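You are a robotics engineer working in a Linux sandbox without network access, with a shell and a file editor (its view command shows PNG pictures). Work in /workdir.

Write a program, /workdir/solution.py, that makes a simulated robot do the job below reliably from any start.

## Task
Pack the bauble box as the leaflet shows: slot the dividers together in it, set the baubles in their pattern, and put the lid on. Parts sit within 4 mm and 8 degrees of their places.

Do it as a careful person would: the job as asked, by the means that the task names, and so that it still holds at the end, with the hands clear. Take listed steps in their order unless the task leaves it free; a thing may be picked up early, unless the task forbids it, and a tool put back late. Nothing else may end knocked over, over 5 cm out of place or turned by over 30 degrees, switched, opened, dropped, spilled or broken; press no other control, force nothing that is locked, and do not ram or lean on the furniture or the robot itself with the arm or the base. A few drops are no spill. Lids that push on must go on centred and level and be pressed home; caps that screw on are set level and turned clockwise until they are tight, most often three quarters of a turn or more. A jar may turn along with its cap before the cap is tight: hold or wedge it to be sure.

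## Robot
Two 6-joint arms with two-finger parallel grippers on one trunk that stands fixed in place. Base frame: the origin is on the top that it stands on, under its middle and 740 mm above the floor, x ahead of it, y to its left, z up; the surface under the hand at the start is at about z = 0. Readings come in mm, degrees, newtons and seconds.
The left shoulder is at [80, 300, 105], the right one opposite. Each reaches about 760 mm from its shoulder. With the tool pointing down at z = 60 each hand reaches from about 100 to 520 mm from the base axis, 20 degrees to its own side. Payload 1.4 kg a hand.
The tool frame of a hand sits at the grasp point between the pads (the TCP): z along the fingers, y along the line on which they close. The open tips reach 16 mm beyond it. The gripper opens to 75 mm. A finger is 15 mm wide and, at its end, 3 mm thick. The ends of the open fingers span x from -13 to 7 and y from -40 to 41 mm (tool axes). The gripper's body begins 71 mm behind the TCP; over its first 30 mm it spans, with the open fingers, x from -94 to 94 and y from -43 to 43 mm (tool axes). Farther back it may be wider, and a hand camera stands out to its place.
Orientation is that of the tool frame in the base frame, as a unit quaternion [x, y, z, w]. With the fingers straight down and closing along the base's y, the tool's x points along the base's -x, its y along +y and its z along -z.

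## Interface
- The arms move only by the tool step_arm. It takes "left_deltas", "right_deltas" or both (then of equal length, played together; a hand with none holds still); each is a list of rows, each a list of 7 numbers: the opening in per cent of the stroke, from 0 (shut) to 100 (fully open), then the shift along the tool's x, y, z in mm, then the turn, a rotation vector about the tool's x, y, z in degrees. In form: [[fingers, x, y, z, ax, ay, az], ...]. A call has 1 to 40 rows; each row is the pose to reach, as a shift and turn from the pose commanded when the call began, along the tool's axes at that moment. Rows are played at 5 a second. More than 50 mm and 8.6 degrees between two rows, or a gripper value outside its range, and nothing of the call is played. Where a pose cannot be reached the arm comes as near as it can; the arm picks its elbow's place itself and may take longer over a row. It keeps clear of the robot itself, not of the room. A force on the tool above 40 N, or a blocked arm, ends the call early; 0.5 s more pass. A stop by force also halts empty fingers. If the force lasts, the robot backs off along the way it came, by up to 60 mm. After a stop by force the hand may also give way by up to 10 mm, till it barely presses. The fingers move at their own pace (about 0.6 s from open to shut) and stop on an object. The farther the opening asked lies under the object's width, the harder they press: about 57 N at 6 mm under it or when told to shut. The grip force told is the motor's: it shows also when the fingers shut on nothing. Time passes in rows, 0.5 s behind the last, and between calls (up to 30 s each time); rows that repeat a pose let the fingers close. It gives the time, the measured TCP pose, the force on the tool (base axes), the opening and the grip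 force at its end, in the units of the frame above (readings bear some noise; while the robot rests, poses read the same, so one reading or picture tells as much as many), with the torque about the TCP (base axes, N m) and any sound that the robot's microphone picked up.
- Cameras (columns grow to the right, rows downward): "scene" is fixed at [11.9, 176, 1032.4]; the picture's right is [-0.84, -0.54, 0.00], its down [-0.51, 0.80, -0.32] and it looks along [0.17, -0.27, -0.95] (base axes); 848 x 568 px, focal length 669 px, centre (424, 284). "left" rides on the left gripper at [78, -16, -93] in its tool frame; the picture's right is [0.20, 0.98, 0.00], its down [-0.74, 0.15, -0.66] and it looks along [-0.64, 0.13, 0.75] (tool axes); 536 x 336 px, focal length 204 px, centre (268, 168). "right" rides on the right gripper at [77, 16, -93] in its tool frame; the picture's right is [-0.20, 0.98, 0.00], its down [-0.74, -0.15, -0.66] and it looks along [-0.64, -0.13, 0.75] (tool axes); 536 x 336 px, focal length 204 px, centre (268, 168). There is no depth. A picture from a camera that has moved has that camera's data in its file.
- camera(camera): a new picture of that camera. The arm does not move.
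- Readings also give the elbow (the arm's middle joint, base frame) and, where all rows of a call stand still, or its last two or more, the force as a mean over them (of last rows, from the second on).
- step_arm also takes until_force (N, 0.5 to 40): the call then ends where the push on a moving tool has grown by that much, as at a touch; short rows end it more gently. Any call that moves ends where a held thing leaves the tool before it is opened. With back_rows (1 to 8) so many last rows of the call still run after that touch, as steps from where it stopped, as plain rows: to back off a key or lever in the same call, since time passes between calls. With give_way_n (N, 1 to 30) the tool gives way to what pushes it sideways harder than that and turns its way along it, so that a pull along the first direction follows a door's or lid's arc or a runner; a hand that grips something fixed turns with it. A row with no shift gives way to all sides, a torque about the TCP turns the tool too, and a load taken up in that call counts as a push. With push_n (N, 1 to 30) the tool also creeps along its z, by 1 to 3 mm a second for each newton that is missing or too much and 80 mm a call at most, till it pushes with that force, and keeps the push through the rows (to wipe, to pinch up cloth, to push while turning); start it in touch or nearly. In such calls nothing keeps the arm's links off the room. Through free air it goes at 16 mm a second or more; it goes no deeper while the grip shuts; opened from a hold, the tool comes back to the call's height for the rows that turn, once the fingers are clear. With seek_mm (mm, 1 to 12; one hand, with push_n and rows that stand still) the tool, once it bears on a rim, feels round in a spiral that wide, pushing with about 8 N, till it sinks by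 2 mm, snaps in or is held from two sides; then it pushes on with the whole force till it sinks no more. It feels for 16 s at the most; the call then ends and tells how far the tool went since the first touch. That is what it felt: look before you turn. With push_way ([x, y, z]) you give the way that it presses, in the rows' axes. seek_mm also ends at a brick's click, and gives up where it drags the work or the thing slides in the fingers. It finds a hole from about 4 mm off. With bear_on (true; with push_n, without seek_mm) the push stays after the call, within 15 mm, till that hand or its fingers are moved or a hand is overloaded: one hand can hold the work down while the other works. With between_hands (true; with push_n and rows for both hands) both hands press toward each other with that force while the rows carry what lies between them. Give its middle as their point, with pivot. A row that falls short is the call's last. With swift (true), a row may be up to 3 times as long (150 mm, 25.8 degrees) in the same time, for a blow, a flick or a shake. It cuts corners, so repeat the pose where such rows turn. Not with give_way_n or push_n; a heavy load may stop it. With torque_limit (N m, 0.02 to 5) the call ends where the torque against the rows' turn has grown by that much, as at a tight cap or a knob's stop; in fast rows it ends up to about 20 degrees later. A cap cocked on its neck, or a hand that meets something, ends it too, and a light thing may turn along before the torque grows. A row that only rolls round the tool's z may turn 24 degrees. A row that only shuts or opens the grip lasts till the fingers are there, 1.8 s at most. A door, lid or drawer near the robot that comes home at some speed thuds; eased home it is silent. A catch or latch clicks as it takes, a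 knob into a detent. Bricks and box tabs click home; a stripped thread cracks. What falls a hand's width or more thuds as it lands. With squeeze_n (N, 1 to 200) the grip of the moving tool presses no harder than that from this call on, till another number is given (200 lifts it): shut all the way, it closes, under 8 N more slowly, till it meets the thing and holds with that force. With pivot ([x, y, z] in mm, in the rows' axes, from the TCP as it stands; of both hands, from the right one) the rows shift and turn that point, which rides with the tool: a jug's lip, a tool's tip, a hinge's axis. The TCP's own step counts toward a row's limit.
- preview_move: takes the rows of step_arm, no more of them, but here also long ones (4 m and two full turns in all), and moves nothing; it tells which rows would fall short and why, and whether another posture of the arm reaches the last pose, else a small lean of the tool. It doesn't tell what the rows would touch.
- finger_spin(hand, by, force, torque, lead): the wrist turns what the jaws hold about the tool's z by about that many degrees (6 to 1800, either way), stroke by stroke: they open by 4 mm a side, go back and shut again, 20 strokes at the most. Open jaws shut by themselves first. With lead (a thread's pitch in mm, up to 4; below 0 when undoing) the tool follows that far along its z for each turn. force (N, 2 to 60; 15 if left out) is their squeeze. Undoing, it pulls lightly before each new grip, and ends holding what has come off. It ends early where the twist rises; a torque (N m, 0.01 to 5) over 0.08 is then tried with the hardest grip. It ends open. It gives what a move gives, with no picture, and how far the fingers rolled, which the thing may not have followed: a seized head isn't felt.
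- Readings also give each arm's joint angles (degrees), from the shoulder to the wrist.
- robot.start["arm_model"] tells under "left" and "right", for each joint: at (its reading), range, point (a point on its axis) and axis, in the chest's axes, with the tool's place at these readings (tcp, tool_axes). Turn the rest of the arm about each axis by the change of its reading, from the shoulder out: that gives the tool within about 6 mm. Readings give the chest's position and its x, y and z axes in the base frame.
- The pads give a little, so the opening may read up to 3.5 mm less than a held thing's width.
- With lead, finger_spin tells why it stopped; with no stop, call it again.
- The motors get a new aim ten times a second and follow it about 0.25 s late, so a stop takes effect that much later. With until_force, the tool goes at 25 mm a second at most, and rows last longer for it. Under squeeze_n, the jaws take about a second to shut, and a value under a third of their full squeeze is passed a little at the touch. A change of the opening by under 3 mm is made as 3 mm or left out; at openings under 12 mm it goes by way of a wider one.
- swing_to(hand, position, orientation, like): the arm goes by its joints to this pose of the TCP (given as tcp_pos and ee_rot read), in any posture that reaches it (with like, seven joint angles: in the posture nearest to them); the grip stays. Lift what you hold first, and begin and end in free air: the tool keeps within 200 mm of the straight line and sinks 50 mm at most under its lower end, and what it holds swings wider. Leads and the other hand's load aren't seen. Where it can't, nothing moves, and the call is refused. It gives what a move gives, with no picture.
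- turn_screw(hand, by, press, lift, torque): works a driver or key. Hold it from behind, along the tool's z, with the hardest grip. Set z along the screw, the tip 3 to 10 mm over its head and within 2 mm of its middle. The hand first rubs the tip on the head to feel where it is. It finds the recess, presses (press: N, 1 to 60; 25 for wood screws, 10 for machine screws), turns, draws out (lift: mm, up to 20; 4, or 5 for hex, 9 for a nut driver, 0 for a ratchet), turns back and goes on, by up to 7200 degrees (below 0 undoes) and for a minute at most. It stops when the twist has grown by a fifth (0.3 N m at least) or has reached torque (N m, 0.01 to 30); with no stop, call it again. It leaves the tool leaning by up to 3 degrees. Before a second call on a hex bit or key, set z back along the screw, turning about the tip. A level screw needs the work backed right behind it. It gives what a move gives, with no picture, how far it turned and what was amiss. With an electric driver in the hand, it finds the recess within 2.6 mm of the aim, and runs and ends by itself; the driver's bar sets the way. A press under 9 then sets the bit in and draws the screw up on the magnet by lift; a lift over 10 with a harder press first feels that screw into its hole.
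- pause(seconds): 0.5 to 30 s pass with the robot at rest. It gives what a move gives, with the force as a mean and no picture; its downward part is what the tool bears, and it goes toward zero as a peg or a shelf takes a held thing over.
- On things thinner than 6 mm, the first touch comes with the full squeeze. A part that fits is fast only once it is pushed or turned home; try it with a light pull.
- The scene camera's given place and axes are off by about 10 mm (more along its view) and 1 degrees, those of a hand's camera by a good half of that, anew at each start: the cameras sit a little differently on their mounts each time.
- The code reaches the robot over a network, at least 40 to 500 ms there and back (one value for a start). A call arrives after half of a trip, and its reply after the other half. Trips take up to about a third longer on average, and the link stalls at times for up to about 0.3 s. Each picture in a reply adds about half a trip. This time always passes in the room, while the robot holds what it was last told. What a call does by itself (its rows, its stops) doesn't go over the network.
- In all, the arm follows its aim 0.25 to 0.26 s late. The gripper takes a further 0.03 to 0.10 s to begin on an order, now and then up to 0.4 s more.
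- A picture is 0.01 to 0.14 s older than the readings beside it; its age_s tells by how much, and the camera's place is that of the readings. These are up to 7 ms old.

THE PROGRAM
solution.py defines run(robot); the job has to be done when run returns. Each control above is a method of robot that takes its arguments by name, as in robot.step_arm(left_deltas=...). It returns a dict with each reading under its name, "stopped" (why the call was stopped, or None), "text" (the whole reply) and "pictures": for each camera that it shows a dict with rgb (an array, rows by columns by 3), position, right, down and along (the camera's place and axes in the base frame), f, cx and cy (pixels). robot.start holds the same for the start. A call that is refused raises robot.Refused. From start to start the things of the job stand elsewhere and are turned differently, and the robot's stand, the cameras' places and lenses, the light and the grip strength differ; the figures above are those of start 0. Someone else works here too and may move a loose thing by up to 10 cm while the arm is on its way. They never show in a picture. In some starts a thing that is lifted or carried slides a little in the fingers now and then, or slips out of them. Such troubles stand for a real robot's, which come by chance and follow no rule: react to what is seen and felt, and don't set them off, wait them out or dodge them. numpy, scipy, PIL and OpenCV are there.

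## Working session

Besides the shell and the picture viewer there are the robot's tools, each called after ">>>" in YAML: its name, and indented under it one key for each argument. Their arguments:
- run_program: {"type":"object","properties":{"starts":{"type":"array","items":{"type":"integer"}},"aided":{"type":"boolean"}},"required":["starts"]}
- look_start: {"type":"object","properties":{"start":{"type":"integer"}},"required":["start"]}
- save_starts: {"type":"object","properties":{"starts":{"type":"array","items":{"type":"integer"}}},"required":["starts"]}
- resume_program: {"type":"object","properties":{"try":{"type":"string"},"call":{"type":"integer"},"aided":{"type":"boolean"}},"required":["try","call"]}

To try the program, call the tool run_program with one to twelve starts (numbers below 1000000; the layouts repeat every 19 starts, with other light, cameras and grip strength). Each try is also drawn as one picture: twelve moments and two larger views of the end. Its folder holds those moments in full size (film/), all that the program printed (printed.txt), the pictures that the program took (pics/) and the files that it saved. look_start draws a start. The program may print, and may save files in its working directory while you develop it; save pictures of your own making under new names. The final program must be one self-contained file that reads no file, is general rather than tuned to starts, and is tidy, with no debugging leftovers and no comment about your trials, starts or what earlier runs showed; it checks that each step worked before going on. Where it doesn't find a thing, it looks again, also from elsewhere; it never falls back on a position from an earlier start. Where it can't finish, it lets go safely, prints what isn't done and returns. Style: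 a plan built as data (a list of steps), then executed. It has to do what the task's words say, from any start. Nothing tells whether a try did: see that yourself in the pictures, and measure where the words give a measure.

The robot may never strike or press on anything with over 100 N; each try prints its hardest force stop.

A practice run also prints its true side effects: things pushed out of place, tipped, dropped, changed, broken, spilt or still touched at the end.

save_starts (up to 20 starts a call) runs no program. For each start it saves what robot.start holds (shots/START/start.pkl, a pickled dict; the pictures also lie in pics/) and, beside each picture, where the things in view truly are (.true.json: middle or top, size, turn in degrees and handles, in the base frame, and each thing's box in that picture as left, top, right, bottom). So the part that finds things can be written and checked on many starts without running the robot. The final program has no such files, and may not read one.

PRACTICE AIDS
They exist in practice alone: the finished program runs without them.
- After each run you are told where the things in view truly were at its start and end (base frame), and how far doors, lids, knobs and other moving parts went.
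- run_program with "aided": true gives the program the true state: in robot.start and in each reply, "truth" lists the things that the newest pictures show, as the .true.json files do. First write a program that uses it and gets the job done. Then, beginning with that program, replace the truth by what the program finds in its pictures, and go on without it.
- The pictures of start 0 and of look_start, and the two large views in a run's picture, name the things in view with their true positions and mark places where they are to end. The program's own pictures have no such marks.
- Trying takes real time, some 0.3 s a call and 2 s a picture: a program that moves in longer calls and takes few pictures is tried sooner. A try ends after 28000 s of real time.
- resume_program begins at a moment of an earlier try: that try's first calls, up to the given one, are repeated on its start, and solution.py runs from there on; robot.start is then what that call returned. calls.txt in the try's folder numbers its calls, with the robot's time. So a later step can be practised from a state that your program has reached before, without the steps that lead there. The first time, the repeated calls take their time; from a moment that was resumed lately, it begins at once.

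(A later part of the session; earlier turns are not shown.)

```bash
cd /workdir; cat src/things.py
```

```text
# The parts: how each kind is seen, held, set in and checked.

Jaws = collections.namedtuple("Jaws", "open release squeeze least most")


class Thing:
    """A part of the job at the pose where it was last seen. A hold is a tool pose in the part's own frame."""

    HEADROOM = 4.0

    def __init__(self, colour, pose, doubt=0.0):
        self.colour, self.pose, self.doubt, self.failures, self.tried = colour, pose, doubt, 0, []
        self.name, self.askew = f"the {colour} {self.NAME}", False

    @property
    def place(self):
        return self.pose[:3, 3]

    def same_as(self, other):
        """Whether another sighting of such a part must be of this one."""
        return np.linalg.norm(other.place - self.place) < 30.0

    def merge(self, other):
        """Takes in another sighting of the same part; true if it has moved."""
        shifted = np.linalg.norm(other.place - self.place) > 3.0 + 2.0 * (self.doubt + other.doubt)
        if shifted or other.doubt < 1.3 * self.doubt:
            self.pose, self.doubt = other.pose, other.doubt
        return shifted

    def lay(self, pose):
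        self.pose, self.doubt = pose, 3.0

    def lift(self, pose):
        """How far the part has to rise from a pose to pass over everything."""
        lowest = (apply(pose, self.COVER[:, :3])[..., 2] - self.COVER[:, 3]).min(axis=-1)
        return np.maximum(ALL_BELOW + self.HEADROOM - lowest, 36.0)

    def shunned(self, poses):
        """A cost for tool poses that are turned much like those with which it couldn't be taken."""
        likeness = (np.sum(poses[..., :3, :3] * old[:3, :3], axis=(-1, -2)) for old in self.tried)
        return sum(40.0 * ramp(value, 2.85, 3.0) for value in likeness)

    def past_helping(self):
        return self.failures + len(self.tried) >= 5

    def missing(self, view, solids):
        """Whether the picture shows its place without it."""
        spots, eye = apply(self.pose, self.SPOTS), view.pose[:3, 3]
        pixels = view.project(spots)
        sight = view.clear(pixels) & (solids.gaps(np.linspace(spots, eye, 60)[1:]) > 0).all(axis=0)
        if np.linalg.norm(self.place - eye) > 400 or sight.mean() < 0.6:
            return False
        return sample(cv2.dilate(view.shade(self.colour), np.ones((5, 5), np.uint8)), pixels)[sight].mean() < 0.15

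    def sights(self):
        return -UP[None]

    def sure(self):
        return True

    def clamped(self, in_hand):
        return in_hand

    def in_hand(self, view, guess):
        return guess

    @staticmethod
    def set_down(arm, pose):
        return come_down(arm, pose, 14.0)

    @staticmethod
    def make_fast(arm, put):
        """What is left to do for a part in its place, once it is let go."""


class Divider(Thing):
    NAME, JAWS, DISTANCES = "divider", Jaws(30.0, 14.0, 200, 0.6, 6.0), (190, 230, 280)
    SAME = frame(rz([0.0, 180.0]))
    COVER = np.array([[x, 0, z, 6] for x in np.linspace(-63, 63, 7) for z in (6, 34)], float)
    CORNERS = grid((-DIVIDER_HALF, DIVIDER_HALF), (-DIVIDER_THICK, DIVIDER_THICK), (0, DIVIDER_HEIGHT)).T
    SPOTS = grid((-55, -40, -8, 8, 40, 55), (0,), (24, 34)).T

    @classmethod
    def find(cls, world, view, colour):
        return [cls.seen_in(fit, colour) for fit in find_dividers(view, colour, world.open_ground(view, cls))]

    @classmethod
    def seen_in(cls, fit, colour):
        """Where only one end shows, that may as well be a notch, and its place is in doubt."""
        doubt = np.linalg.norm(fit.pose[:3, 3]) / 200 + (LANE if fit.hits[:2].min() < 2 else 0.0)
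        return cls(colour, levelled(fit.place, GROOVE_FLOOR), doubt)

    def same_as(self, other):
        return (np.abs(apply(inverse(self.pose), other.place)[:2]) < [110.0, 22.0]).all()

    def sure(self):
        return self.doubt < LANE

    @staticmethod
    def solids(pose):
        return [block(pose, (DIVIDER_HALF, DIVIDER_THICK), DIVIDER_HEIGHT)]

    def sights(self):
        return np.array([unit(side * 0.75 * self.pose[:3, 1] - UP) for side in (-1, 1)])

    def edge_on(self, view):
        return abs(unit(apply(inverse(self.pose), view.pose[:3, 3]))[1]) < 0.3

    def missing(self, view, solids):
        return not self.edge_on(view) and super().missing(view, solids)

    def refit(self, world, view):
        """Measures the part anew in a close picture; false if that fails."""
        if self.edge_on(view):
            return False
        if world.in_box(self.place):
            return self.fit_top(view)
        fit = fit_standing_divider(view, self.pose, self.colour, (5, 3, 2), 5.0)
        if fit is not None:
            seen = self.seen_in(fit, self.colour)
            self.pose, self.doubt = seen.pose, min(self.doubt, seen.doubt)
        return fit is not None

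    def fit_top(self, view):
        """Measures it by its top edge alone, as in the box, where it is free only in height."""
        guess = inverse(view.pose) @ self.pose
        top = [edge for edge in divider_edges(self.colour, 0.0)(guess) if edge.out[2] > 0]
        fit = Fit(view, guess, top, [0.1, 4.0, 0.1, 0.1, 0.1, 8.0], (9, 4, 2), view.covered())
        if fit.support > 0.5:
            self.pose = fit.place
        return fit.support > 0.5

    @staticmethod
    def holds():
        """Holds by the top edge, and their costs: the camera should have the near end in sight."""
        pitch, along = grid(range(-25, 51, 5), range(-12, 13, 4))
        turn = hand_turn(0 * pitch, pitch)
        holds = frame(turn, np.c_[along, 0 * along, 23 + 0 * along] - turn @ [1.0, 0.0, 16.0])
        near_end = apply(inverse(holds), [-DIVIDER_HALF, 0, 25])[:, 0]
        return holds, np.abs(pitch - 8) / 8 + 5 * ramp(near_end, 58, 72)

    def clamped(self, in_hand):
        """The pads lay a flat part into their own plane."""
        normal = in_hand[:3, 1]
        onto = np.array([0.0, np.sign(normal[1]), 0.0])
        return frame(rot(unit(np.cross(normal, onto)) * angle_between(normal, onto)) @ in_hand[:3, :3],
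                     in_hand[:3, 3] * [1, 0, 1])

    @staticmethod
    def set_down(arm, pose):
        """Feels for the groove, which is hardly wider than the divider."""
        return any(slide_home(arm, moved(pose, shift * pose[:3, 1]), 16.0, (3.0,), 4.0, 6.0)
                   for shift in (0.0, -1.2, 1.2, 0.0, -2.4, 2.4))

    @staticmethod
    def set_in(arm, put):
        """Lowers it till its slot holds it. One that has slid in the fingers goes in cocked, and sticks early."""
        for play in (2.0, 4.5):
            shift = play * unit(np.cross(put[:3, 1], UP))
            if hook_in(arm, moved(put, shift), moved(put, -shift)):
                slide_home(arm, moved(put, -shift), 43.0, (29.0, 10.0), 7.0, 7.0)
                return arm.pose[2, 3] < put[2, 3] + (36.0 if arm.held.slid() else 15.0)
        return False

    @staticmethod
    def make_fast(arm, put):
        """Presses it home by its top edge, with the shut fingertips."""
        arm.line(arm.above(put, 55.0))
        arm.set_grip(0.0)
        come_down(arm, arm.above(put, 17.0), 26.0)
        arm.press(12.0)
        rise(arm)

    def sits(self, world, place):
        """Whether its top edge runs where it should."""
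        ends, earlier = np.outer([-1, 1], [60.0 if self.colour == "red" else LANE, 0, 0]), []
        for _ in range(3):
            self.pose = place
            view, box = world.look_at_box(apply(place, DIVIDER_HEIGHT * UP), (200, 240, 290), self.sights(), earlier)
            earlier.append(view.sight)
            self.pose = box @ place
            if self.fit_top(view) and np.abs(apply(inverse(box @ place) @ self.pose, ends)[:, 2]).max() < 3.5:
                return True
        return False


class Bauble(Thing):
    NAME, JAWS, DISTANCES = "bauble", Jaws(22.0, 18.0, 12, 5.0, 13.0), (150, 175, 200, 240, 290)
    SAME = frame(rz(np.arange(0.0, 360.0, 10.0)))
    COVER = np.array([[0, 0, 0, BALL]], float)
    CORNERS = (BALL + 1) * unit(grid(*[(-1, -0.4, 0.4, 1)] * 3).T)
    SPOTS, UNDER_FINGERS = grid(*[(-7, 7)] * 3).T, 19.8

    def __init__(self, colour, pose, doubt):
        super().__init__(colour, pose, doubt)
        self.evidence = np.zeros(len(CAP_AXES))

    @classmethod
    def find(cls, world, view, colour):
        return [cls(colour, frame(None, sphere.centre), sphere.doubt / 2)
                for sphere in find_spheres(view, colour, world.open_ground(view, cls)) if world.rested(sphere)]

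    @property
    def axis(self):
        return self.pose[:3, 2]

    def merge(self, other):
        turn, shifted = self.pose[:3, :3], super().merge(other)
        self.pose = frame(turn, self.place)
        if shifted:
            self.lay(other.pose)
        return shifted

    def lay(self, pose):
        super().lay(pose)
        self.evidence = np.zeros(len(CAP_AXES))

    @staticmethod
    def solids(pose):
        return [ball(pose[:3, 3], BALL), ball(apply(pose, 19.5 * UP), 6.0)]

    @property
    def tilt(self):
        return angle_between(self.axis, UP)

    def sights(self):
        """From above at first; then toward the cap, which can be placed well only against the ball."""
        return -unit(1.1 * UP + self.axis)[None]

    def refit(self, world, view):
        """Measures its place, and adds to the evidence on where its cap points."""
        boxed = world.in_box(self.place)
        sphere = Sphere(view, self.place, self.colour, 0.3, world.hider(view), boxed)
        if world.rested(sphere):
            self.merge(Bauble(self.colour, frame(None, sphere.centre), sphere.doubt / 2))
        elif boxed and occupant(view, self.place, world.hider(view)) == self.colour:
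            sphere.centre = self.place
        else:
            return False
        if not boxed or angle_between(sphere.ray, -UP) < 30.0:
            self.evidence = self.evidence + cap_evidence(sphere, 24.0 if boxed else 34.0)
        axis = best_axis(self.evidence) if self.evidence.any() else self.axis
        upright = angle_between(axis, UP) < (5.0 if world.rest_height(self.place) in (IN_DIMPLE, IN_BOX) else 15.0)
        self.pose, self.doubt = frame(turn_onto(UP if upright else axis), sphere.centre), sphere.doubt / 2
        return True

    def sure(self):
        return self.evidence.max() > 1.7

    @staticmethod
    def holds():
        """Holds by the cap, with the fingers' corners down on the ball, and their costs."""
        pitch = np.arange(10.0, 56.0, 5.0)
        back, height = np.interp(pitch, [30, 45, 55], [4.7, 2.8, 1.0]), np.interp(pitch, [15, 25], [17.2, 16.7])
        turn = hand_turn(0 * pitch, pitch)
        holds = frame(turn, np.c_[-back, 0 * back, height] - turn @ (FINGER_END * [1, 0, 1]))
        return holds, ((pitch - 15) / 8) ** 2

    def clamped(self, in_hand):
        """The fingers' corners tip it away from themselves a little."""
        return frame(ry(1.0) @ in_hand[:3, :3], in_hand[:3, 3])

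    def in_hand(self, view, guess):
        """The held bauble in the tool frame; where it hangs by its cap, some of a shift comes from a swing."""
        centre, by_cap = apply(view.tool, guess[:3, 3]), view.opening < self.JAWS.most
        sphere = Sphere(view, centre, self.colour, 0.3)
        if sphere.support < 0.5 or sphere.filled < 0.5:
            return guess
        along = (centre - sphere.free) @ sphere.ray * sphere.doubt ** 2 / (sphere.doubt ** 2 + 1.0)
        if by_cap:
            spoke = sphere.free + along * sphere.ray - apply(view.tool, FINGER_END * [1, 0, 1])
            short = (self.UNDER_FINGERS - np.linalg.norm(spoke)) / max(unit(spoke) @ sphere.ray, 0.4)
            along += 0.3 * np.clip(short, -3, 3)
        seen = apply(inverse(view.tool), sphere.free + along * sphere.ray)
        return frame(ry(0.6 * by_cap * np.cross(seen - guess[:3, 3], guess[:3, 2])[1]) @ guess[:3, :3], seen)

    @staticmethod
    def set_in(arm, put):
        return come_down(arm, moved(put, 1.0 * UP), 42.0, 10.0)

    def sits(self, world, place):
        """Whether it stands upright in the middle of its cell."""
        evidence, offsets, earlier = 0.0, [], []
        for _ in range(3):
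            view, box = world.look_at_box(place[:3, 3], self.DISTANCES, earlier=earlier)
            earlier.append(view.sight)
            self.lay(box @ place)
            sphere = Sphere(view, self.place, self.colour, 0.3, world.hider(view), True)
            sphere.centre = sphere.at_height(self.place[2], 0.0)
            evidence = evidence + cap_evidence(sphere, 16.0)
            offsets.append(np.linalg.norm(sphere.centre - self.place))
            if evidence.max() > 1.5 and angle_between(best_axis(evidence), UP) < 5.5 and np.mean(offsets) < 3.4:
                return True
        return False


class Lid(Thing):
    NAME, JAWS, DISTANCES = "lid", Jaws(44.0, 36.0, 40, 18.0, 27.0), (220, 260, 310)
    SAME, HEADROOM = frame(rz([0.0, 90.0, 180.0, 270.0])), 38.0
    COVER = np.array([[x, y, 10, 10] for x in np.linspace(-67, 67, 5) for y in np.linspace(-67, 67, 5)], float)
    CORNERS = np.vstack([[KNOB_HEIGHT * UP + KNOB * grid(*[(-1, 1)] * 3).T],
                         apply(SAME, grid((LID_WINDOW, LID_HALF), (-LID_HALF, LID_HALF), (0, LID_TOP)).T),
                         apply(SAME, grid((0, LID_HALF), (-RIBBON, RIBBON), (LID_TOP - 2, LID_TOP)).T)])
    SPOTS = apply(SAME, [[68, y, LID_TOP] for y in (-50, -25, 25, 50)]).reshape(-1, 3)

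    @classmethod
    def find(cls, world, view, colour):
        fit = find_lid(view)
        return [] if fit is None else [cls(colour, fit.place, np.linalg.norm(fit.pose[:3, 3]) / 200)]

    def same_as(self, other):
        return True

    @staticmethod
    def solids(pose):
        return [block(pose, (LID_HALF, LID_HALF), LID_TOP), ball(apply(pose, KNOB_HEIGHT * UP), KNOB)]

    def refit(self, world, view):
        fit = fit_lid(view, self.pose, (4, 4, 6, 10, 10, 6))
        if fit is not None:
            self.pose = fit.place
        return fit is not None

    @staticmethod
    def holds():
        """Holds by the knob, and their costs."""
        heading, pitch = grid(range(0, 90, 10), range(0, 41, 5))
        turn = hand_turn(heading, pitch)
        return frame(turn, KNOB_HEIGHT * UP - turn @ [0.0, 0.0, 8.0]), pitch / 6

    def in_hand(self, view, guess):
        fit = fit_lid(view, view.tool @ guess, (6, 6, 6, 5, 5, 5))
        return guess if fit is None else inverse(view.tool) @ fit.place

    @staticmethod
    def set_in(arm, put):
        return slide_home(arm, put, 22.0, (10.0,), 22.0, 4.0)

    def sits(self, world, place):
        """Whether it lies level, as deep as it goes."""
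        self.pose, earlier = world.box @ place, []
        for _ in range(3):
            view = world.look_at(apply(self.pose, LID_TOP * UP), self.DISTANCES, earlier=earlier)
            earlier.append(view.sight)
            if self.refit(world, view):
                corners = apply(self.pose @ self.SAME, [LID_HALF, LID_HALF, 0.0])[:, 2] - place[2, 3]
                return np.abs(corners).max() < 3.5
        return False
```

```bash
cd /workdir; cat src/hands.py src/job.py
```

```text
# Picking up and setting down.

ROUND_THE_BALL = Jaws(50.0, 46.0, 10, 30.0, 44.0)


class Grasp:
    """An arm's grasp on a part: first as planned, then as held."""

    def __init__(self, arm, thing, pose, jaws, cost):
        self.arm, self.thing, self.jaws, self.cost = arm, thing, jaws, cost
        self.in_hand, self.origin, self.width = inverse(pose) @ thing.pose, thing.pose, None

    def balls(self):
        return np.c_[apply(self.in_hand, self.thing.COVER[:, :3]), self.thing.COVER[:, 3]]

    def holding(self):
        return self.jaws.least < self.arm.opening < self.jaws.most

    def slid(self):
        """Whether the part has slid in the fingers, which then sink into it differently."""
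        return abs(self.arm.opening - self.width) > 0.15

    def look(self):
        """A picture with the part in the hand, which also tells how it sits there now."""
        view = self.arm.look()
        if not self.holding():
            raise Failure(f"{self.thing.name} has slipped out")
        self.in_hand = self.thing.in_hand(view, self.in_hand)
        view.hide(apply(view.tool @ self.in_hand, self.thing.CORNERS))
        return view


def plan_grasp(world, thing, goal):
    """The best grasp that takes a part from where it is to a goal, or None."""
    (holds, costs), grasps = thing.holds(), []
    takes, puts = (pose @ thing.SAME[:, None] @ holds for pose in (thing.pose, goal))
    jaws = thing.JAWS._replace(open=thing.JAWS.release - 2.0) if world.in_box(thing.place) else thing.JAWS
    for arm in world.arms.values():
        solids = world.beside(arm, thing)
        total = effort(arm, takes, thing.lift(thing.pose), solids, jaws.open) + costs + thing.shunned(takes)
        if np.isfinite(total.min()):
            total += effort(arm, puts, thing.lift(goal), solids, jaws.release).min(axis=0)
            grasps.append(Grasp(arm, thing, takes[np.unravel_index(np.argmin(total), total.shape)], jaws, total.min()))
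    return min((grasp for grasp in grasps if np.isfinite(grasp.cost)), key=lambda grasp: grasp.cost, default=None)


def round_the_ball(world, arm, bauble, centre, opening, depths=(9.0,)):
    """Tool poses with the fingers on both sides of a ball, so far beyond the TCP, and their costs."""
    heading, pitch, depth = grid(range(0, 360, 10), range(-45, 56, 5), depths)
    turn = hand_turn(heading, pitch)
    poses = frame(turn, centre - turn[..., 2] * depth[:, None])
    costs = effort(arm, poses, bauble.lift(frame(None, centre)), world.beside(arm, bauble), opening)
    return poses, costs + (pitch / 30) ** 2 + 2.0 * (depth - min(depths))


def righting(world, arm, bauble, caps, dimple):
    """For caps given in the tool frame, the best tool pose at a dimple and its cost, with the tilt that is left."""
    poses, costs = round_the_ball(world, arm, bauble, dimple, ROUND_THE_BALL.release)
    total = costs + 1.5 * np.degrees(np.arccos(np.clip(caps @ poses[:, 2, :3].T, -1, 1)))
    return poses[np.argmin(total, axis=-1)], total.min(axis=-1)


def plan_relay(world, bauble, goal, dimples):
    """A grasp round a bauble, and the dimple to set it into, more upright and in reach for its way to the goal."""
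    start, options, jaws = bauble.pose, [], ROUND_THE_BALL
    takes = {arm: round_the_ball(world, arm, bauble, bauble.place, jaws.open, (9.0, 13.0))
             for arm in world.arms.values()}
    for dimple in dimples:
        bauble.pose = frame(None, dimple)
        onward = plan_grasp(world, bauble, goal)
        bauble.pose = start
        for arm, (poses, costs) in takes.items():
            caps = bauble.axis @ poses[:, :3, :3]
            total = costs + righting(world, arm, bauble, caps, dimple)[1] + 300.0 * ramp(np.abs(caps[:, 1]), 0.55, 1.0)
            total += bauble.shunned(poses) + (onward.cost if onward else 100.0)
            options.append((Grasp(arm, bauble, poses[np.argmin(total)], jaws, total.min()), dimple))
    return sorted((option for option in options if np.isfinite(option[0].cost)), key=lambda option: option[0].cost)


def rise(arm):
    """Lifts a hand straight up until it is above everything, or as far as it can go."""
    balls = arm.balls(arm.opening)
    wanted = ALL_BELOW + 4.0 - (apply(arm.pose, balls[:, :3])[:, 2] - balls[:, 3]).min()
    for height in np.arange(wanted, 2.0, -6.0):
        if arm.margin(arm.chain.solve(arm.above(arm.pose, height))) > 0.0:
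            if not arm.line(arm.above(arm.pose, height), pace=10, free=False):
                raise Failure(f"the {arm.side} arm stopped: {arm.stopped}")
            return


def come_down(arm, pose, *stations):
    """Lowers the tool onto a pose, lining it up at these heights above it; false if something is in the way."""
    for height in (*stations, 0.0):
        stage = arm.above(pose, height)
        arm.line(stage, pace=9 if height else 5, free=height > 12.0)
        if arm.pose[2, 3] > stage[2, 3] + 8.0:
            return False
        arm.settle(stage, *((0.8, 2.5, 3) if height else (0.9, 1.5, 2)))
    return np.linalg.norm(arm.pose[:3, 3] - pose[:3, 3]) < 5.5


def pick(world, grasp):
    """Takes a part up, after a last look at it from just above."""
    arm, thing = grasp.arm, grasp.thing
    arm.grip = grasp.jaws.open
    world.go(arm, arm.above(thing.pose @ inverse(grasp.in_hand), thing.lift(thing.pose)))
    view = arm.look()
    if not thing.refit(world, view) and thing.missing(view, world.around(thing)):
        world.lose(thing)
        raise Failure(f"{thing.name} is gone")
    shift = thing.place - grasp.origin[:3, 3]
    if np.linalg.norm(shift) > 8.0 or angle_between(grasp.origin[:3, 2], thing.pose[:3, 2]) > 12.0:
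        raise Failure(f"{thing.name} doesn't lie as it did")
    pose = moved(grasp.origin @ inverse(grasp.in_hand), shift)
    thing.tried.append(pose)
    thing.lay(thing.pose)
    if not come_down(arm, pose, 20.0 if world.in_box(thing.place) else 14.0):
        raise Failure(f"the fingers don't get down to {thing.name}")
    arm.set_grip(0.0, squeeze_n=grasp.jaws.squeeze)
    if not grasp.holding():
        raise Failure(f"the fingers missed {thing.name}")
    grasp.origin, grasp.in_hand = thing.pose, thing.clamped(inverse(arm.pose) @ thing.pose)
    arm.held, grasp.width = grasp, arm.opening
    world.loose.remove(thing)
    thing.tried.pop()
    grasp.look()
    arm.line(arm.above(arm.pose, thing.lift(thing.pose)), pace=10, free=False)
    if not grasp.holding():
        raise Failure(f"{thing.name} has slipped out")


def roll_back(world, bauble):
    """Rolls a bauble that leans in its cell upright, with a stroke of the shut fingertips; false if out of reach."""
    heading, pitch, share = grid(range(0, 360, 10), (10, 20, 30), (1.0, 0.7, 0.45))
    way, turn = -unit(bauble.axis * [1, 1, 0]), hand_turn(heading, pitch)
    starts = frame(turn, bauble.place + 2.0 * way + (BALL - 2.5) * UP - turn @ (FINGER_END * [1, 0, 1]))
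    strokes = np.outer(share * min(0.55 * bauble.tilt, 14.0), way - 0.2 * UP)
    ends, drawbacks = np.array([starts, moved(starts, strokes)]), 5.0 * turn[..., 0] @ way + 80.0 * (1.0 - share)
    costs = {arm: effort(arm, ends, 36.0, world.beside(arm, bauble), 0.0).sum(axis=0) + drawbacks
             for arm in world.arms.values()}
    arm = min(costs, key=lambda arm: costs[arm].min())
    if not np.isfinite(costs[arm].min()):
        return False
    start, stroke, seen = starts[np.argmin(costs[arm])], strokes[np.argmin(costs[arm])], bauble.place
    arm.grip = 0.0
    world.go(arm, arm.above(start, 36.0))
    bauble.refit(world, arm.look())
    start = moved(start, bauble.place - seen)
    come_down(arm, start, 12.0)
    arm.line(moved(start, stroke), pace=2, free=False)
    bauble.lay(frame(None, world.cell(bauble.place)))
    bauble.askew = False
    rise(arm)
    return True


def bring_over(world, grasp, place):
    """Brings a held part above its place in the box, and gives the tool pose that sets it there."""
    arm, thing = grasp.arm, grasp.thing
    for _ in range(5):
        goal = world.box @ place
        puts = goal @ thing.SAME @ inverse(grasp.in_hand)
        costs = effort(arm, puts, thing.lift(goal), world.beside(arm), grasp.jaws.release)
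        if not np.isfinite(costs.min()):
            return None
        way = np.argmin(costs + 0.5 * travel(arm.joints, arm.chain.solve(puts)))
        world.go(arm, arm.above(puts[way], thing.lift(goal)))
        box = world.see_box(grasp.look())
        if box is None:
            world.look_at_box()
            continue
        goal = frame((world.box @ place)[:3, :3], apply(box, place[:3, 3]))
        put = goal @ thing.SAME[way] @ inverse(grasp.in_hand)
        if (strides([puts[way], put]) < [4.0, 8.0]).all():
            return put
    raise Failure("the box doesn't keep still under the hand")


def wiggle(arm, pose, radius):
    """Feels round in a small circle, bearing lightly on what is in the way, and goes on down to a pose."""
    middle = moved(pose, max(arm.pose[2, 3] - 5.0 - pose[2, 3], 0.0) * UP)
    arm.line(*[moved(middle, radius * rz(angle)[:, 0]) for angle in range(0, 361, 60)], pose, pace=4, free=False)


def line_up(arm, pose):
    arm.line(pose)
    arm.settle(pose, 0.6, 2.5, 4)


def hook_in(arm, beyond, put):
    """Dips a divider's near end in behind the rim, draws it back to that wall and levels it; false if it is caught."""
    corner = apply(put, arm.held.in_hand[:3, 3]) - DIVIDER_HALF * np.cross(put[:3, 1], UP)
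    for angle in (8.0, 5.0, 0.0):
        tilt = frame(None, corner) @ frame(rot(-angle * put[:3, 1])) @ frame(None, -corner)
        way = [arm.above(*stage) for stage in ((tilt @ beyond, 55.0), (tilt @ beyond, 43.0), (tilt @ put, 43.0))]
        if arm.margin(arm.chain.solve(np.array(way))).min() > 0.5:
            break
    line_up(arm, way[0])
    for poses in ([way[1]], [way[2], arm.above(put, 43.0)]):
        arm.line(*poses, pace=4, free=False)
        if arm.pose[2, 3] > poses[-1][2, 3] + 4.0:
            return False
    return True


def slide_home(arm, put, free_height, stages, force, slack):
    """Lowers a part that has to find its way in; false if it stays caught above its place."""
    line_up(arm, arm.above(put, free_height))
    for height in stages:
        stage = arm.above(put, height)
        arm.line(stage, pace=4, free=False)
        for radius in (1.5, 2.5, 4.0, None):
            if arm.pose[2, 3] < stage[2, 3] + 4.0:
                break
            if radius is None:
                return False
            wiggle(arm, stage, radius)
    arm.line(put, pace=4, free=False)
    return arm.press(force)[2, 3] < put[2, 3] + slack


def let_go(grasp):
    """Opens the fingers, and lets the part come to rest before they rise past it."""
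    grasp.arm.set_grip(grasp.jaws.release)
    grasp.arm.held = None
    grasp.arm.robot.pause(seconds=1.0)
    rise(grasp.arm)


def put_down(world, grasp, pose):
    """Sets a held part down outside the box, with the tool at a pose."""
    arm, thing = grasp.arm, grasp.thing
    world.go(arm, arm.above(pose, thing.lift(pose @ grasp.in_hand)))
    centre = apply(pose, grasp.in_hand[:3, 3])
    grasp.look()
    pose = moved(pose, centre - apply(pose, grasp.in_hand[:3, 3]))
    thing.set_down(arm, pose)
    thing.lay(arm.pose @ grasp.in_hand)
    world.loose.append(thing)
    let_go(grasp)


def put_back(world, grasp):
    put_down(world, grasp, grasp.origin @ inverse(grasp.in_hand))


# The plan, and working through it.


class Step:
    """One step of the leaflet: a part, and its place in the box's frame."""

    def __init__(self, kind, colour, where, x, y, z, yaw=0.0):
        self.kind, self.colour, self.place = kind, colour, flat_pose(x, y, z, yaw)
        self.name = f"{colour} {kind.NAME} {where}"


PLAN = [
    Step(Divider, "red", "in the first guides", 0, -LANE, BOX_FLOOR),
    Step(Divider, "red", "in the second guides", 0, LANE, BOX_FLOOR),
    Step(Divider, "green", "in the first notches", -LANE, 0, BOX_FLOOR, 90),
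    Step(Divider, "green", "in the second notches", LANE, 0, BOX_FLOOR, 90),
    Step(Bauble, "silver", "in the middle", 0, 0, IN_BOX),
    Step(Bauble, "gold", "at the first side", CELLS, 0, IN_BOX),
    Step(Bauble, "gold", "at the second side", 0, CELLS, IN_BOX),
    Step(Bauble, "gold", "at the third side", -CELLS, 0, IN_BOX),
    Step(Bauble, "gold", "at the fourth side", 0, -CELLS, IN_BOX),
    Step(Bauble, "red", "in the first corner", CELLS, CELLS, IN_BOX),
    Step(Bauble, "red", "in the second corner", -CELLS, CELLS, IN_BOX),
    Step(Bauble, "red", "in the third corner", -CELLS, -CELLS, IN_BOX),
    Step(Bauble, "red", "in the fourth corner", CELLS, -CELLS, IN_BOX),
    Step(Lid, "pink", "on the box", 0, 0, LID_SEAT),
]
TRIES = 8


def choose(world, step):
    """A loose part for a step, freshly looked at."""
    for _ in range(6):
        if not world.search(lambda: world.known(step.kind, step.colour)):
            break
        known, goal = world.known(step.kind, step.colour), apply(world.box, step.place[:3, 3])
        strays = [thing for thing in known if thing in world.strays()]
        thing = min(strays or known, key=lambda thing: 1000 * thing.failures + np.linalg.norm(thing.place - goal))
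        if world.inspect(thing):
            return thing
    raise Failure(f"no {step.colour} {step.kind.NAME} is to be found")


def awkward(world, bauble, grasp):
    """Whether a bauble had better be moved into a dimple before it is taken by its cap."""
    strained = grasp is None or (grasp.cost > 15.0 and world.rest_height(bauble.place) != IN_DIMPLE)
    return not world.in_box(bauble.place) and (strained or bauble.tilt > 20.0)


def relay(world, bauble, goal):
    """Moves a bauble into an empty dimple, turning its cap up on the way; false if there is no such move."""
    others = [thing.place for thing in world.loose if thing is not bauble]
    dimples = [dimple for dimple in world.dimples if all(np.linalg.norm(dimple - place) > 30 for place in others)]
    for grasp, dimple in plan_relay(world, bauble, goal, dimples)[:4]:
        own = np.linalg.norm(dimple - bauble.place) < 10.0
        if own or (dimple := empty_dimple(world.look_at(dimple, (170, 200, 240)), dimple)) is not None:
            pick(world, grasp)
            dimple = np.r_[grasp.origin[:2, 3], IN_DIMPLE] if own else dimple
            pose, _ = righting(world, grasp.arm, bauble, grasp.in_hand[:3, 2], dimple + 0.5 * UP)
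            put_down(world, grasp, moved(pose, dimple + 0.5 * UP - apply(pose, grasp.in_hand[:3, 3])))
            return True
    return False


def fetch(world, step):
    """Gets a step's part into a hand that can also set it in its place."""
    thing = choose(world, step)
    for _ in range(4):
        goal = world.box @ step.place
        grasp = plan_grasp(world, thing, goal)
        if step.kind is Bauble and awkward(world, thing, grasp) and relay(world, thing, goal):
            if not world.inspect(thing):
                break
        elif grasp is not None:
            pick(world, grasp)
            return grasp
        else:
            break
    thing.failures += 1
    raise Failure(f"no hand can take the {step.colour} {step.kind.NAME} to its place")


def deliver(world, step, grasp):
    """Sets a held part in its place, or back where it came from if that can't be done."""
    unconfirmed = None
    for _ in range(4):
        put = bring_over(world, grasp, step.place)
        if put is None:
            break
        aimed = world.box[:3, 3]
        if step.kind.set_in(grasp.arm, put):
            still = unconfirmed is not None and np.linalg.norm(aimed - unconfirmed) < 6.0
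            if still or step.kind is not Divider or world.box_stays(grasp.look()):
                world.packed[step] = grasp.thing
                let_go(grasp)
                return step.kind.make_fast(grasp.arm, put)
            unconfirmed = aimed
        rise(grasp.arm)
    put_back(world, grasp)
    raise Failure("it doesn't go in")


def check(world, step):
    """Looks whether a part sits in its place; if it doesn't, it counts as loose again, unless it is past helping."""
    world.done.discard(step)
    thing = world.packed[step]
    thing.askew = not thing.sits(world, step.place)
    if thing.askew and not thing.past_helping():
        world.loose.append(world.packed.pop(step))
        thing.failures += 1
        raise Failure(f"the {step.name} doesn't sit right")
    world.done.add(step)


def right_baubles(world):
    """Rolls the baubles that lean in the box back up."""
    for bauble in [thing for thing in world.loose if isinstance(thing, Bauble) and world.in_box(thing.place)]:
        for _ in range(4):
            if bauble.past_helping() or not (world.inspect(bauble) and bauble.tilt > 10.0 and roll_back(world, bauble)):
                break


def do(world, step):
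    """Gets a step's part into its place and checks it. Before the box is shut, all baubles are checked again."""
    if not world.held():
        right_baubles(world)
    lodgers = [thing for thing in world.known(step.kind, step.colour)
               if world.lies_at(thing, step) and (thing.past_helping() or not thing.askew)]
    if world.held():
        deliver(world, step, world.held())
    elif lodgers and step not in world.packed:
        world.loose.remove(lodgers[0])
        world.packed[step] = lodgers[0]
    elif step not in world.packed:
        if step.kind is Lid and not world.ready_to_shut:
            for earlier in PLAN:
                if earlier.kind is Bauble:
                    check(world, earlier)
            world.ready_to_shut = True
        deliver(world, step, fetch(world, step))
    check(world, step)


def next_step(world):
    """The first step that isn't done; but a part in the hand, or one that has fallen into the box, comes first."""
    steps = [step for step in PLAN if step not in world.done]
    for thing in [world.held().thing] if world.held() else world.strays():
        own = [step for step in steps if isinstance(thing, step.kind) and step.colour == thing.colour]
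        if own and steps[0].kind is own[0].kind and steps[0] not in world.packed:
            return min(own, key=lambda step: not world.lies_at(thing, step))
    return steps[0]


def note_slip(world, grasp):
    """A part that has slipped out over its place is checked like one that was set in; any other has to be found."""
    step, thing = next_step(world), grasp.thing
    thing.lay(grasp.arm.pose @ grasp.in_hand)
    grasp.arm.held = None
    if np.linalg.norm((thing.place - apply(world.box, step.place[:3, 3]))[:2]) < 12.0:
        world.packed[step] = thing
    else:
        world.lose(thing)
        world.disturbed = True


def clear_hands(world, keep_hold=False):
    """Gets the hands up and away, and sets down what they hold unless it is to be kept."""
    for arm in world.arms.values():
        if arm.held:
            arm.set_grip(0.0)
        if arm.held and not arm.held.holding():
            note_slip(world, arm.held)
        if not arm.held and arm.grip == 0.0:
            arm.set_grip(max(arm.opening + 6.0, 18.0))
        rise(arm)
    if world.held() and not keep_hold:
        put_back(world, world.held())
    for arm in world.arms.values():
        if not arm.held:
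            world.park(arm)


def recover(world, keep_hold):
    """Goes to a safe posture, and looks for what has slipped out of the hands."""
    clear_hands(world, keep_hold)
    if world.disturbed:
        world.disturbed = False
        world.search(world.all_known)


def work(world):
    """Works through the plan; a step that fails is tried again, from a safe posture."""
    failures, in_a_row = collections.Counter(), 0
    while len(world.boards) == 2 and len(world.done) < len(PLAN) and max(failures.values(), default=0) < TRIES:
        step = next_step(world)
        try:
            if in_a_row:
                recover(world, keep_hold=in_a_row % 3 > 0)
                step = next_step(world)
            do(world, step)
            in_a_row = 0
        except (Failure, world.robot.Refused) as trouble:
            print(f"{step.name}: {trouble}")
            failures[step], in_a_row = failures[step] + 1, in_a_row + 1


def run(robot):
    world = World(robot, PLAN)
    for stage in (World.survey, work, clear_hands):
        for _ in range(3):
            try:
                stage(world)
                break
            except (Failure, robot.Refused) as trouble:
                print(trouble)
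    undone = [step.name for step in PLAN if step not in world.done or world.packed[step].askew]
    print("Not done: " + "; ".join(undone) if undone else "The box is packed.")
```

```bash
cd /workdir; cat src/world.py; cat src/inj2.py
```

```text
# What is known of the table.

PARKED = np.array([-40.0, -15.0, 100.0, 70.0, 90.0, 0.0])
ROBOT_FEET = [rod([0, 0, 0], [-20, 0, 700], 45)] + [rod([60, y, 0], [60, y, 70], 45) for y in (-300, 300)]
ROBOT_FEET += [rod([60, y - 80, 0], [60, y + 80, 0], 50) for y in (-300, 300)]
BOARD_HALF, BOARD_TO_GROOVES = (140.0, 105.0), 96.0
DIMPLES = grid((14, -48, -110), (-64, 0, 64), (IN_DIMPLE,)).T


def bump(place, width):
    """A weight for each cell of the map that falls off around a place."""
    return np.exp(-0.5 * np.sum(((MAP - np.asarray(place)[:2]) / width) ** 2, axis=2))


def levelled(pose, z=0.0):
    return flat_pose(pose[0, 3], pose[1, 3], z, yaw_of(pose))


class World:
    """The arms, and what is known of the things on the table."""

    def __init__(self, robot, parts):
        self.robot, self.calibration, self.parts = robot, Calibration(), parts
        self.arms = {side: Arm(robot, side) for side in ("left", "right")}
        self.box, self.lanes, self.boards, self.leaflet_foot, self.left_edge = None, 0.0, {}, 450.0, 580.0
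        self.loose, self.packed, self.done, self.dimples, self.unread = [], {}, set(), [], []
        self.disturbed = self.ready_to_shut = False
        self.unseen, self.wood, self.lookouts = bump((300, 50), (170, 380)), np.zeros(MAP.shape[:2]), []
        for arm in self.arms.values():
            arm.fellow = self.arms["left" if arm.side == "right" else "right"]
            self.calibration.enrol(arm)
            self.calibration.see_tips(arm, View(robot.start["pictures"][arm.side], arm.balance, arm.opening))

    def fixtures(self):
        """The table, the leaflet's slope, the walls behind and beside the table, and the robot's own feet."""
        return [block(frame(None, [300, 0, -100]), (900, 900), 100),
                block(frame(ry(18), [self.leaflet_foot + 10, 100, 0]), (10, 900), 290),
                block(frame(None, [self.leaflet_foot + 290, 0, 0]), (100, 900), 900),
                block(frame(None, [300, self.left_edge + 85, 0]), (900, 100), 900),
                *ROBOT_FEET]

    def overhead(self, arm, parked=False):
        """What an arm keeps clear of on its way above the table, with the other one where it is, or parked."""
        items = self.fixtures() + [block(frame(), (900, 900), ALL_BELOW)]
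        items += [solid for thing in self.strays() for solid in thing.solids(thing.pose)]
        return Solids(items + arm.fellow.solids(PARKED if parked else arm.fellow.joints))

    def around(self, without=None, extra=()):
        """What a hand keeps clear of down among the things."""
        items = self.fixtures() + [block(board, BOARD_HALF, BOARD_TOP) for board in self.boards.values()] + list(extra)
        items += [(self.box @ frame(None, (low + high) / 2), (high - low) / 2, 0.0)
                  for low, high in np.array(wall_blocks())]
        items += [solid for thing in self.loose if thing is not without for solid in thing.solids(thing.pose)]
        items += [solid for step, thing in self.packed.items() if thing is not without
                  for solid in thing.solids(self.box @ step.place)]
        return Solids(items)

    def beside(self, arm, without=None):
        """The same, with the other arm parked."""
        return self.around(without, arm.fellow.solids(PARKED))

    def hider(self, view):
        """A test for the points that the box's walls or its dividers hide in a picture."""
        blocks, back = wall_blocks(), inverse(self.box)
        for step in self.packed:
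            if step.kind is Divider:
                corners = apply(step.place, Divider.CORNERS)
                blocks.append([corners.min(axis=0), corners.max(axis=0)])
        return lambda points: shadowed(apply(back, points), apply(back, view.pose[:3, 3]), blocks)

    def in_box(self, place):
        return np.abs(apply(inverse(self.box), place)[:2]).max() < BOX_INNER and place[2] < 45.0

    def strays(self):
        """The loose parts that lie in the box or on it."""
        return [thing for thing in self.loose if np.abs(apply(inverse(self.box), thing.place)[:2]).max() < BOX_HALF + 4]

    def cell(self, place):
        """Where a bauble belongs in the cell of the box that is nearest to a place."""
        steps = np.round(apply(inverse(self.box), place)[:2] / CELLS)
        return apply(self.box, np.r_[CELLS * steps, IN_BOX])

    def lies_at(self, thing, step):
        return np.linalg.norm(thing.place - apply(self.box, step.place[:3, 3])) < 15.0

    def held(self):
        """The grasp of the hand that holds a part, if one does."""
        return self.arms["left"].held or self.arms["right"].held

    def rest_height(self, place):
        """How high the centre of a bauble lies that rests at a place."""
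        if self.in_box(place):
            return IN_BOX
        if any(np.linalg.norm(dimple[:2] - place[:2]) < 12 for dimple in self.dimples):
            return IN_DIMPLE
        on_board = any((np.abs(apply(inverse(board), place)[:2]) < BOARD_HALF).all() for board in self.boards.values())
        return BOARD_TOP + BALL if on_board else ON_TABLE

    def park(self, arm):
        if np.abs(arm.joints - PARKED).max() > 5.0:
            arm.go(PARKED, self.overhead(arm))

    def go(self, arm, goal, **options):
        """Takes an arm through free air, with the other one out of its way."""
        self.park(arm.fellow)
        arm.go(goal, self.overhead(arm), **options)

    def look_at(self, target, distances, sights=(-UP,), earlier=(), rays=(15, 24)):
        """Pictures a target along one of the sights, as nearly as may be, and not along the earlier ones."""
        options, apart = [], 12.0 if self.in_box(target) else 32.0
        for arm in [self.held().arm] if self.held() else self.arms.values():
            q, sight, distance = viewpoints(arm, target, self.overhead(arm, parked=True), distances, rays)
            cost = 0.5 * angle_between(sight[:, None], np.array(sights)).min(axis=1) + 0.15 * distance
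            cost += 3.0 * (travel(arm.joints, q) + travel(arm.fellow.joints, PARKED))
            for old in earlier:
                cost += 1.2 * np.maximum(apart - angle_between(sight, old), 0.0)
            options += [(cost.min(), arm.side, q[np.argmin(cost)])] if len(q) else []
        if not options:
            raise Failure("no camera can get a view of that place")
        _, side, goal = min(options)
        self.go(self.arms[side], goal)
        view = (self.held() or self.arms[side]).look()
        view.sight = unit(target - view.pose[:3, 3])
        return view

    def circle_box(self, arm):
        """Pictures the box from postures that differ, until the arm's errors are known; gives the views."""
        views, done, lost = [], [], self.box is None
        places = itertools.cycle([(320, 60), (300, 200), (300, -100), (200, 60), (400, 60)])
        for distance in (380, 200, 300, 220, 260, 200, 330, 240, 300, 200, 280, 340):
            if self.calibration.knows(arm):
                break
            self.park(arm.fellow)
            target = np.r_[next(places), BOX_HEIGHT] if lost else self.box[:3, 3] + BOX_HEIGHT * UP
            distances = [380] if lost else [distance, distance + 90]
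            q, sight, _ = viewpoints(arm, target, self.overhead(arm), distances, [20])
            if not len(q):
                continue
            novelty = np.min([np.linalg.norm((q - old) * [1, 1, 1, 0.7, 1, 0.4], axis=1) for old in done]
                             + [np.full(len(q), 55.0)], axis=0)
            done.append(q[np.argmax(novelty - 0.6 * angle_between(sight, -UP) - 6.0 * travel(arm.joints, q))])
            self.go(arm, done[-1])
            views.append(arm.look())
            self.calibration.see_tips(arm, views[-1])
            fit = find_box(views[-1], rough=True)
            lost = fit is None and (self.box is None or not lost)
            if fit is not None:
                self.calibration.see_box(arm, fit)
                self.box = levelled(arm.pose @ arm.mount @ fit.pose)
        return views

    def calibrate(self):
        """Learns both arms' errors from views of the box, and gives the views."""
        for arm in self.arms.values():
            arm.swing(arm.joints)
        views = [view for arm in 2 * list(self.arms.values()) for view in self.circle_box(arm)]
        for arm in self.arms.values():
            if not self.calibration.knows(arm, 2, 0):
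                raise Failure(f"the {arm.side} camera didn't find the box")
        for view in views:
            view.tool = view.arm.errors.tool(*view.state)
            view.pose = view.tool @ view.arm.mount
        return views

    def see_box(self, view, anywhere=True):
        """The box as this picture has it, or None; keeps track of its place and of the way that its guides run."""
        fit = fit_box(view, self.box, False, (10, 5, 3, 2), True) if self.wanted(Divider, "green") == 0 else None
        fit = fit or fit_box(view, self.box, False, (10, 5, 3, 2)) or (find_box(view) if anywhere else None)
        if fit is None:
            return None
        place = fit.place @ frame(rz(90.0 * np.round(wrap(yaw_of(self.box) - yaw_of(fit.place)) / 90.0)))
        if not self.packed:
            (red, seen), (other_red, other_seen) = (lane_redness(view, place @ frame(rz(turn))) for turn in (0, 90))
            self.lanes = min(self.lanes, 1.0) + red / (seen + 10.0) - other_red / (other_seen + 10.0)
            if self.lanes < 0.0:
                place, self.lanes = place @ frame(rz(90)), -self.lanes
        self.box = levelled(place)
        return place

    def box_stays(self, view):
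        """Whether a picture from close by still shows the box where it was."""
        fit = fit_box(view, self.box, False, (10, 5, 3, 2))
        return fit is not None and np.linalg.norm(fit.place[:3, 3] - self.box[:3, 3]) < 12.0

    def look_at_box(self, spot=(0.0, 0.0, BOX_HEIGHT), distances=(200, 240, 290), sights=(-UP,), earlier=()):
        """A picture of a spot in the box, and the box as it has it. The sights are given in the box's axes."""
        earlier, wide = list(earlier), False
        for _ in range(6):
            target = apply(self.box, spot)
            view = self.look_at(target, (330, 390) if wide else distances, sights @ self.box[:3, :3].T, earlier)
            place = self.see_box(view)
            if place is not None and not wide and np.linalg.norm(apply(place, spot) - target) < 25.0:
                self.see_cells(view, place)
                return view, place
            wide, earlier = place is None, earlier + [view.sight] * (place is None)
        raise Failure("the box isn't to be seen")

    def see_cells(self, view, box):
        """Takes note of baubles that have fallen onto the box or into it."""
        over = (np.abs((MAP - box[:2, 3]) @ box[:2, :2]) < BOX_HALF).all(axis=2)
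        for colour in self.missed():
            for sphere in find_spheres(view, colour, over, PERCHED):
                if sphere.doubt < 3.0:
                    self.take_in(Bauble(colour, frame(None, sphere.centre), sphere.doubt / 2))
        for step in self.parts:
            if step.kind is Bauble and step not in self.packed:
                centre = apply(box, step.place[:3, 3])
                if (colour := occupant(view, centre, self.hider(view))) in self.missed():
                    self.take_in(Bauble(colour, frame(None, centre), 3.0))

    def missed(self):
        """Once the dividers are in, the colours of which a bauble is missing."""
        return [colour for colour in LOOKS if self.lacks(Bauble, colour) and self.wanted(Divider, "green") == 0]

    def lose(self, thing):
        """Forgets a part that isn't where it was; it is looked for around there."""
        self.loose = [other for other in self.loose if other is not thing]
        self.unseen += bump(thing.place, 90.0)

    def wanted(self, kind, colour):
        """How many such parts are still to be packed."""
        return sum(step.kind is kind and step.colour == colour and step not in self.packed for step in self.parts)

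    def known(self, kind, colour):
        return [thing for thing in self.loose if isinstance(thing, kind) and thing.colour == colour]

    def lacks(self, kind, colour):
        return len(self.known(kind, colour)) < self.wanted(kind, colour)

    def all_known(self):
        return not any(self.lacks(step.kind, step.colour) for step in self.parts)

    def open_ground(self, view, kind):
        """The cells of the map on which such a loose part may be looked for in this picture."""
        spots = np.dstack([MAP, np.full(MAP.shape[:2], 24.0)])
        taken = ROBOT_FEET + [block(self.box, (BOX_HALF + 8,) * 2, 60)]
        taken += [ball(apply(lid.pose, 10 * UP), 45.0) for lid in self.known(Lid, "pink")]
        if kind is Bauble:
            taken += [block(thing.pose, (DIVIDER_HALF, 8.0), 60) for thing in self.loose if isinstance(thing, Divider)]
        if len(self.boards) == 2:
            middle = np.mean([board[1, 3] for board in self.boards.values()])
            taken.append(block(frame(None, [self.leaflet_foot + 200, middle, 0]), (200, 270), 60))
        back, eye = inverse(self.box), view.pose[:3, 3]
        hidden = shadowed(apply(back, spots.reshape(-1, 3)), apply(back, eye), wall_blocks()).reshape(MAP.shape[:2])
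        free = (Solids(taken).gaps(spots) > 6.0) & (np.linalg.norm(spots - eye, axis=2) < 480)
        return free & ~hidden if kind is Bauble else free

    def see_table(self, view):
        """Keeps track of how far the table is known to reach, and of where it has been looked over."""
        table, sight = view.from_above(np.float32(view.table), 0.0)
        rows = np.nonzero((cv2.erode(table, np.ones((3, 3), np.uint8)) > 0.9).sum(axis=0) > 15)[0]
        self.left_edge = max([self.left_edge, *MAP[0, rows, 1]])
        distance = np.linalg.norm(np.dstack([MAP, 0 * table]) - view.pose[:3, 3], axis=2)
        self.unseen *= 1.0 - 0.85 * cv2.erode(sight, np.ones((17, 17), np.uint8)) * ramp(-distance, -520, -380)
        wood = view.from_above(view.shade("wood"), BOARD_TOP)[0]
        self.wood = np.maximum(self.wood, cv2.erode(wood, np.ones((3, 3), np.uint8)))

    def note(self, view):
        """Brings what is known of the loose parts up to date with a picture. Baubles wait till the boards are known."""
        other = view.arm.fellow.solids(view.other_joints, 0.0)
        for thing in self.loose:
            if thing.missing(view, self.around(thing, other)):
                self.lose(thing)
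        sorts = dict.fromkeys((step.kind, step.colour) for step in self.parts if step not in self.packed)
        for kind, colour in sorted(sorts, key=lambda sort: sort[0] is Bauble):
            if kind is Bauble and len(self.boards) < 2:
                self.unread.append(view)
                break
            for thing in kind.find(self, view, colour):
                if Solids(other).gaps(np.linspace(thing.place, view.pose[:3, 3], 20)).min() > 0:
                    self.take_in(thing)
            if kind is Divider and not any(step.colour == colour for step in self.packed):
                self.place_board(colour)

    def take_in(self, thing):
        for old in self.known(type(thing), thing.colour):
            if old.same_as(thing):
                return old.merge(thing)
        self.loose.append(thing)

    def rested(self, sphere):
        """Sets a sighted bauble down on what lies under it; false if its outline speaks against every such place."""
        heights = np.array([IN_DIMPLE, IN_BOX, ON_TABLE, BOARD_TOP + BALL])
        heights = [z for z in heights if self.rest_height(sphere.at_height(z, 0.0)) == z and sphere.sound(z, z)]
        if heights:
            sphere.centre = sphere.at_height(min(heights, key=lambda z: abs(z - sphere.free[2])))
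        return bool(heights) or (sphere.doubt < 3.0 and sphere.sound(ON_TABLE, PERCHED[1]))

    def place_board(self, colour):
        """Two dividers in their grooves tell where their board and its dimples are; the leaflet stands behind."""
        for first, second in itertools.combinations(self.known(Divider, colour), 2):
            if np.abs(np.abs(apply(inverse(first.pose), second.place)) - [0, 48, 0]).max() < 8:
                yaw = np.mean([wrap(yaw_of(divider.pose) + 90.0, 180.0) for divider in (first, second)])
                middle = flat_pose(*(first.place + second.place)[:2] / 2, 0.0, yaw)
                self.boards[colour] = middle @ frame(None, [-BOARD_TO_GROOVES, 0, 0])
                self.leaflet_foot = max(apply(board, [158.0, 0, 0])[0] for board in self.boards.values())
                if colour == "green":
                    self.dimples = list(apply(self.boards[colour], DIMPLES))

    def inspect(self, thing):
        """Looks closely at a loose part; one that can't be made out there is forgotten."""
        earlier, seen = [], False
        for _ in range(3):
            view = self.look_at(thing.place, thing.DISTANCES, thing.sights(), earlier)
            earlier.append(view.sight)
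            self.note(view)
            if thing not in self.loose:
                return False
            seen = thing.refit(self, view) or seen
            if seen and thing.sure():
                break
        if not seen:
            self.lose(thing)
        return seen

    def search(self, enough, looks=12):
        """Looks into the box, then over the table, each time where least is known of it, until enough is found."""
        for spot in grid((-LANE, LANE), (-LANE, LANE), (IN_BOX,)).T:
            if self.missed() and not enough():
                self.look_at_box(spot)
        for _ in range(looks):
            if enough():
                break
            for board in self.boards.values():
                self.wood *= (np.abs((MAP - board[:2, 3]) @ board[:2, :2]) > np.add(BOARD_HALF, 25.0)).any(axis=2)
            ground = (MAP[..., 0] < self.leaflet_foot + 20) & (MAP[..., 1] < self.left_edge + 60)
            weight = cv2.GaussianBlur(np.float32((self.unseen + 3.0 * self.wood) * ground), (0, 0), 20.0)
            spot = np.r_[MAP[np.unravel_index(np.argmax(weight), weight.shape)], 20.0]
            earlier = [sight for old, sight in self.lookouts if np.linalg.norm(old - spot) < 130]
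            self.unseen *= 1.0 - 0.5 * bump(spot, 70.0)
            self.wood *= 1.0 - 0.5 * bump(spot, 70.0)
            try:
                view = self.look_at(spot, (270, 310, 360), [unit([0.4, 0.0, -1.0])], earlier[-3:], (20, 28))
            except Failure:
                continue
            self.lookouts.append((spot, view.sight))
            self.see_box(view, anywhere=False)
            self.see_table(view)
            self.note(view)
        return enough()

    def survey(self):
        """Finds the box, then the boards by their dividers, then the other parts."""
        views = self.calibrate()
        self.unseen = bump(self.box[:3, 3] + [40, 0, 0], (170, 330))
        for view in views:
            self.see_box(view)
            self.see_table(view)
            self.note(view)
        self.unseen = np.sqrt(self.unseen * bump(self.box[:3, 3] + [40, 0, 0], (170, 330)))
        if not self.search(lambda: len(self.boards) == 2, 20):
            raise Failure("the dividers aren't to be found")
        while self.unread:
            self.note(self.unread.pop(0))
        self.search(self.all_known, 6)


_set_in = Divider.set_in
ERR = {'n': 0}
def _bad(arm, put):
    import os
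    s = int(os.getcwd().split('start')[-1].split('_')[0]); k = len(SPY.W.done)
    e = [0, 0, 3.5, -3.5][k] if s in (53, 100, 112, 46, 32, 56) else [[3.5, -3.5, -3.5, 3.5], [-5.5, 5.5, 5.5, -5.5], [-3.5, 3.5, 5.5, -4.5]][s % 3][k]
    log('   INJ along', e)
    return _set_in(arm, moved(put, e * unit(np.cross(put[:3, 1], UP))))
Divider.set_in = staticmethod(_bad)
_hook = hook_in
def hook_in(arm, a, b):
    SPY.tags.append('slide_home'); r = _hook(arm, a, b); SPY.tags.pop(); log('  hook', r); return r
_do = do
def do(world, step):
    if step.kind is not Divider: raise SystemError('dividers done')
    _do(world, step)
```

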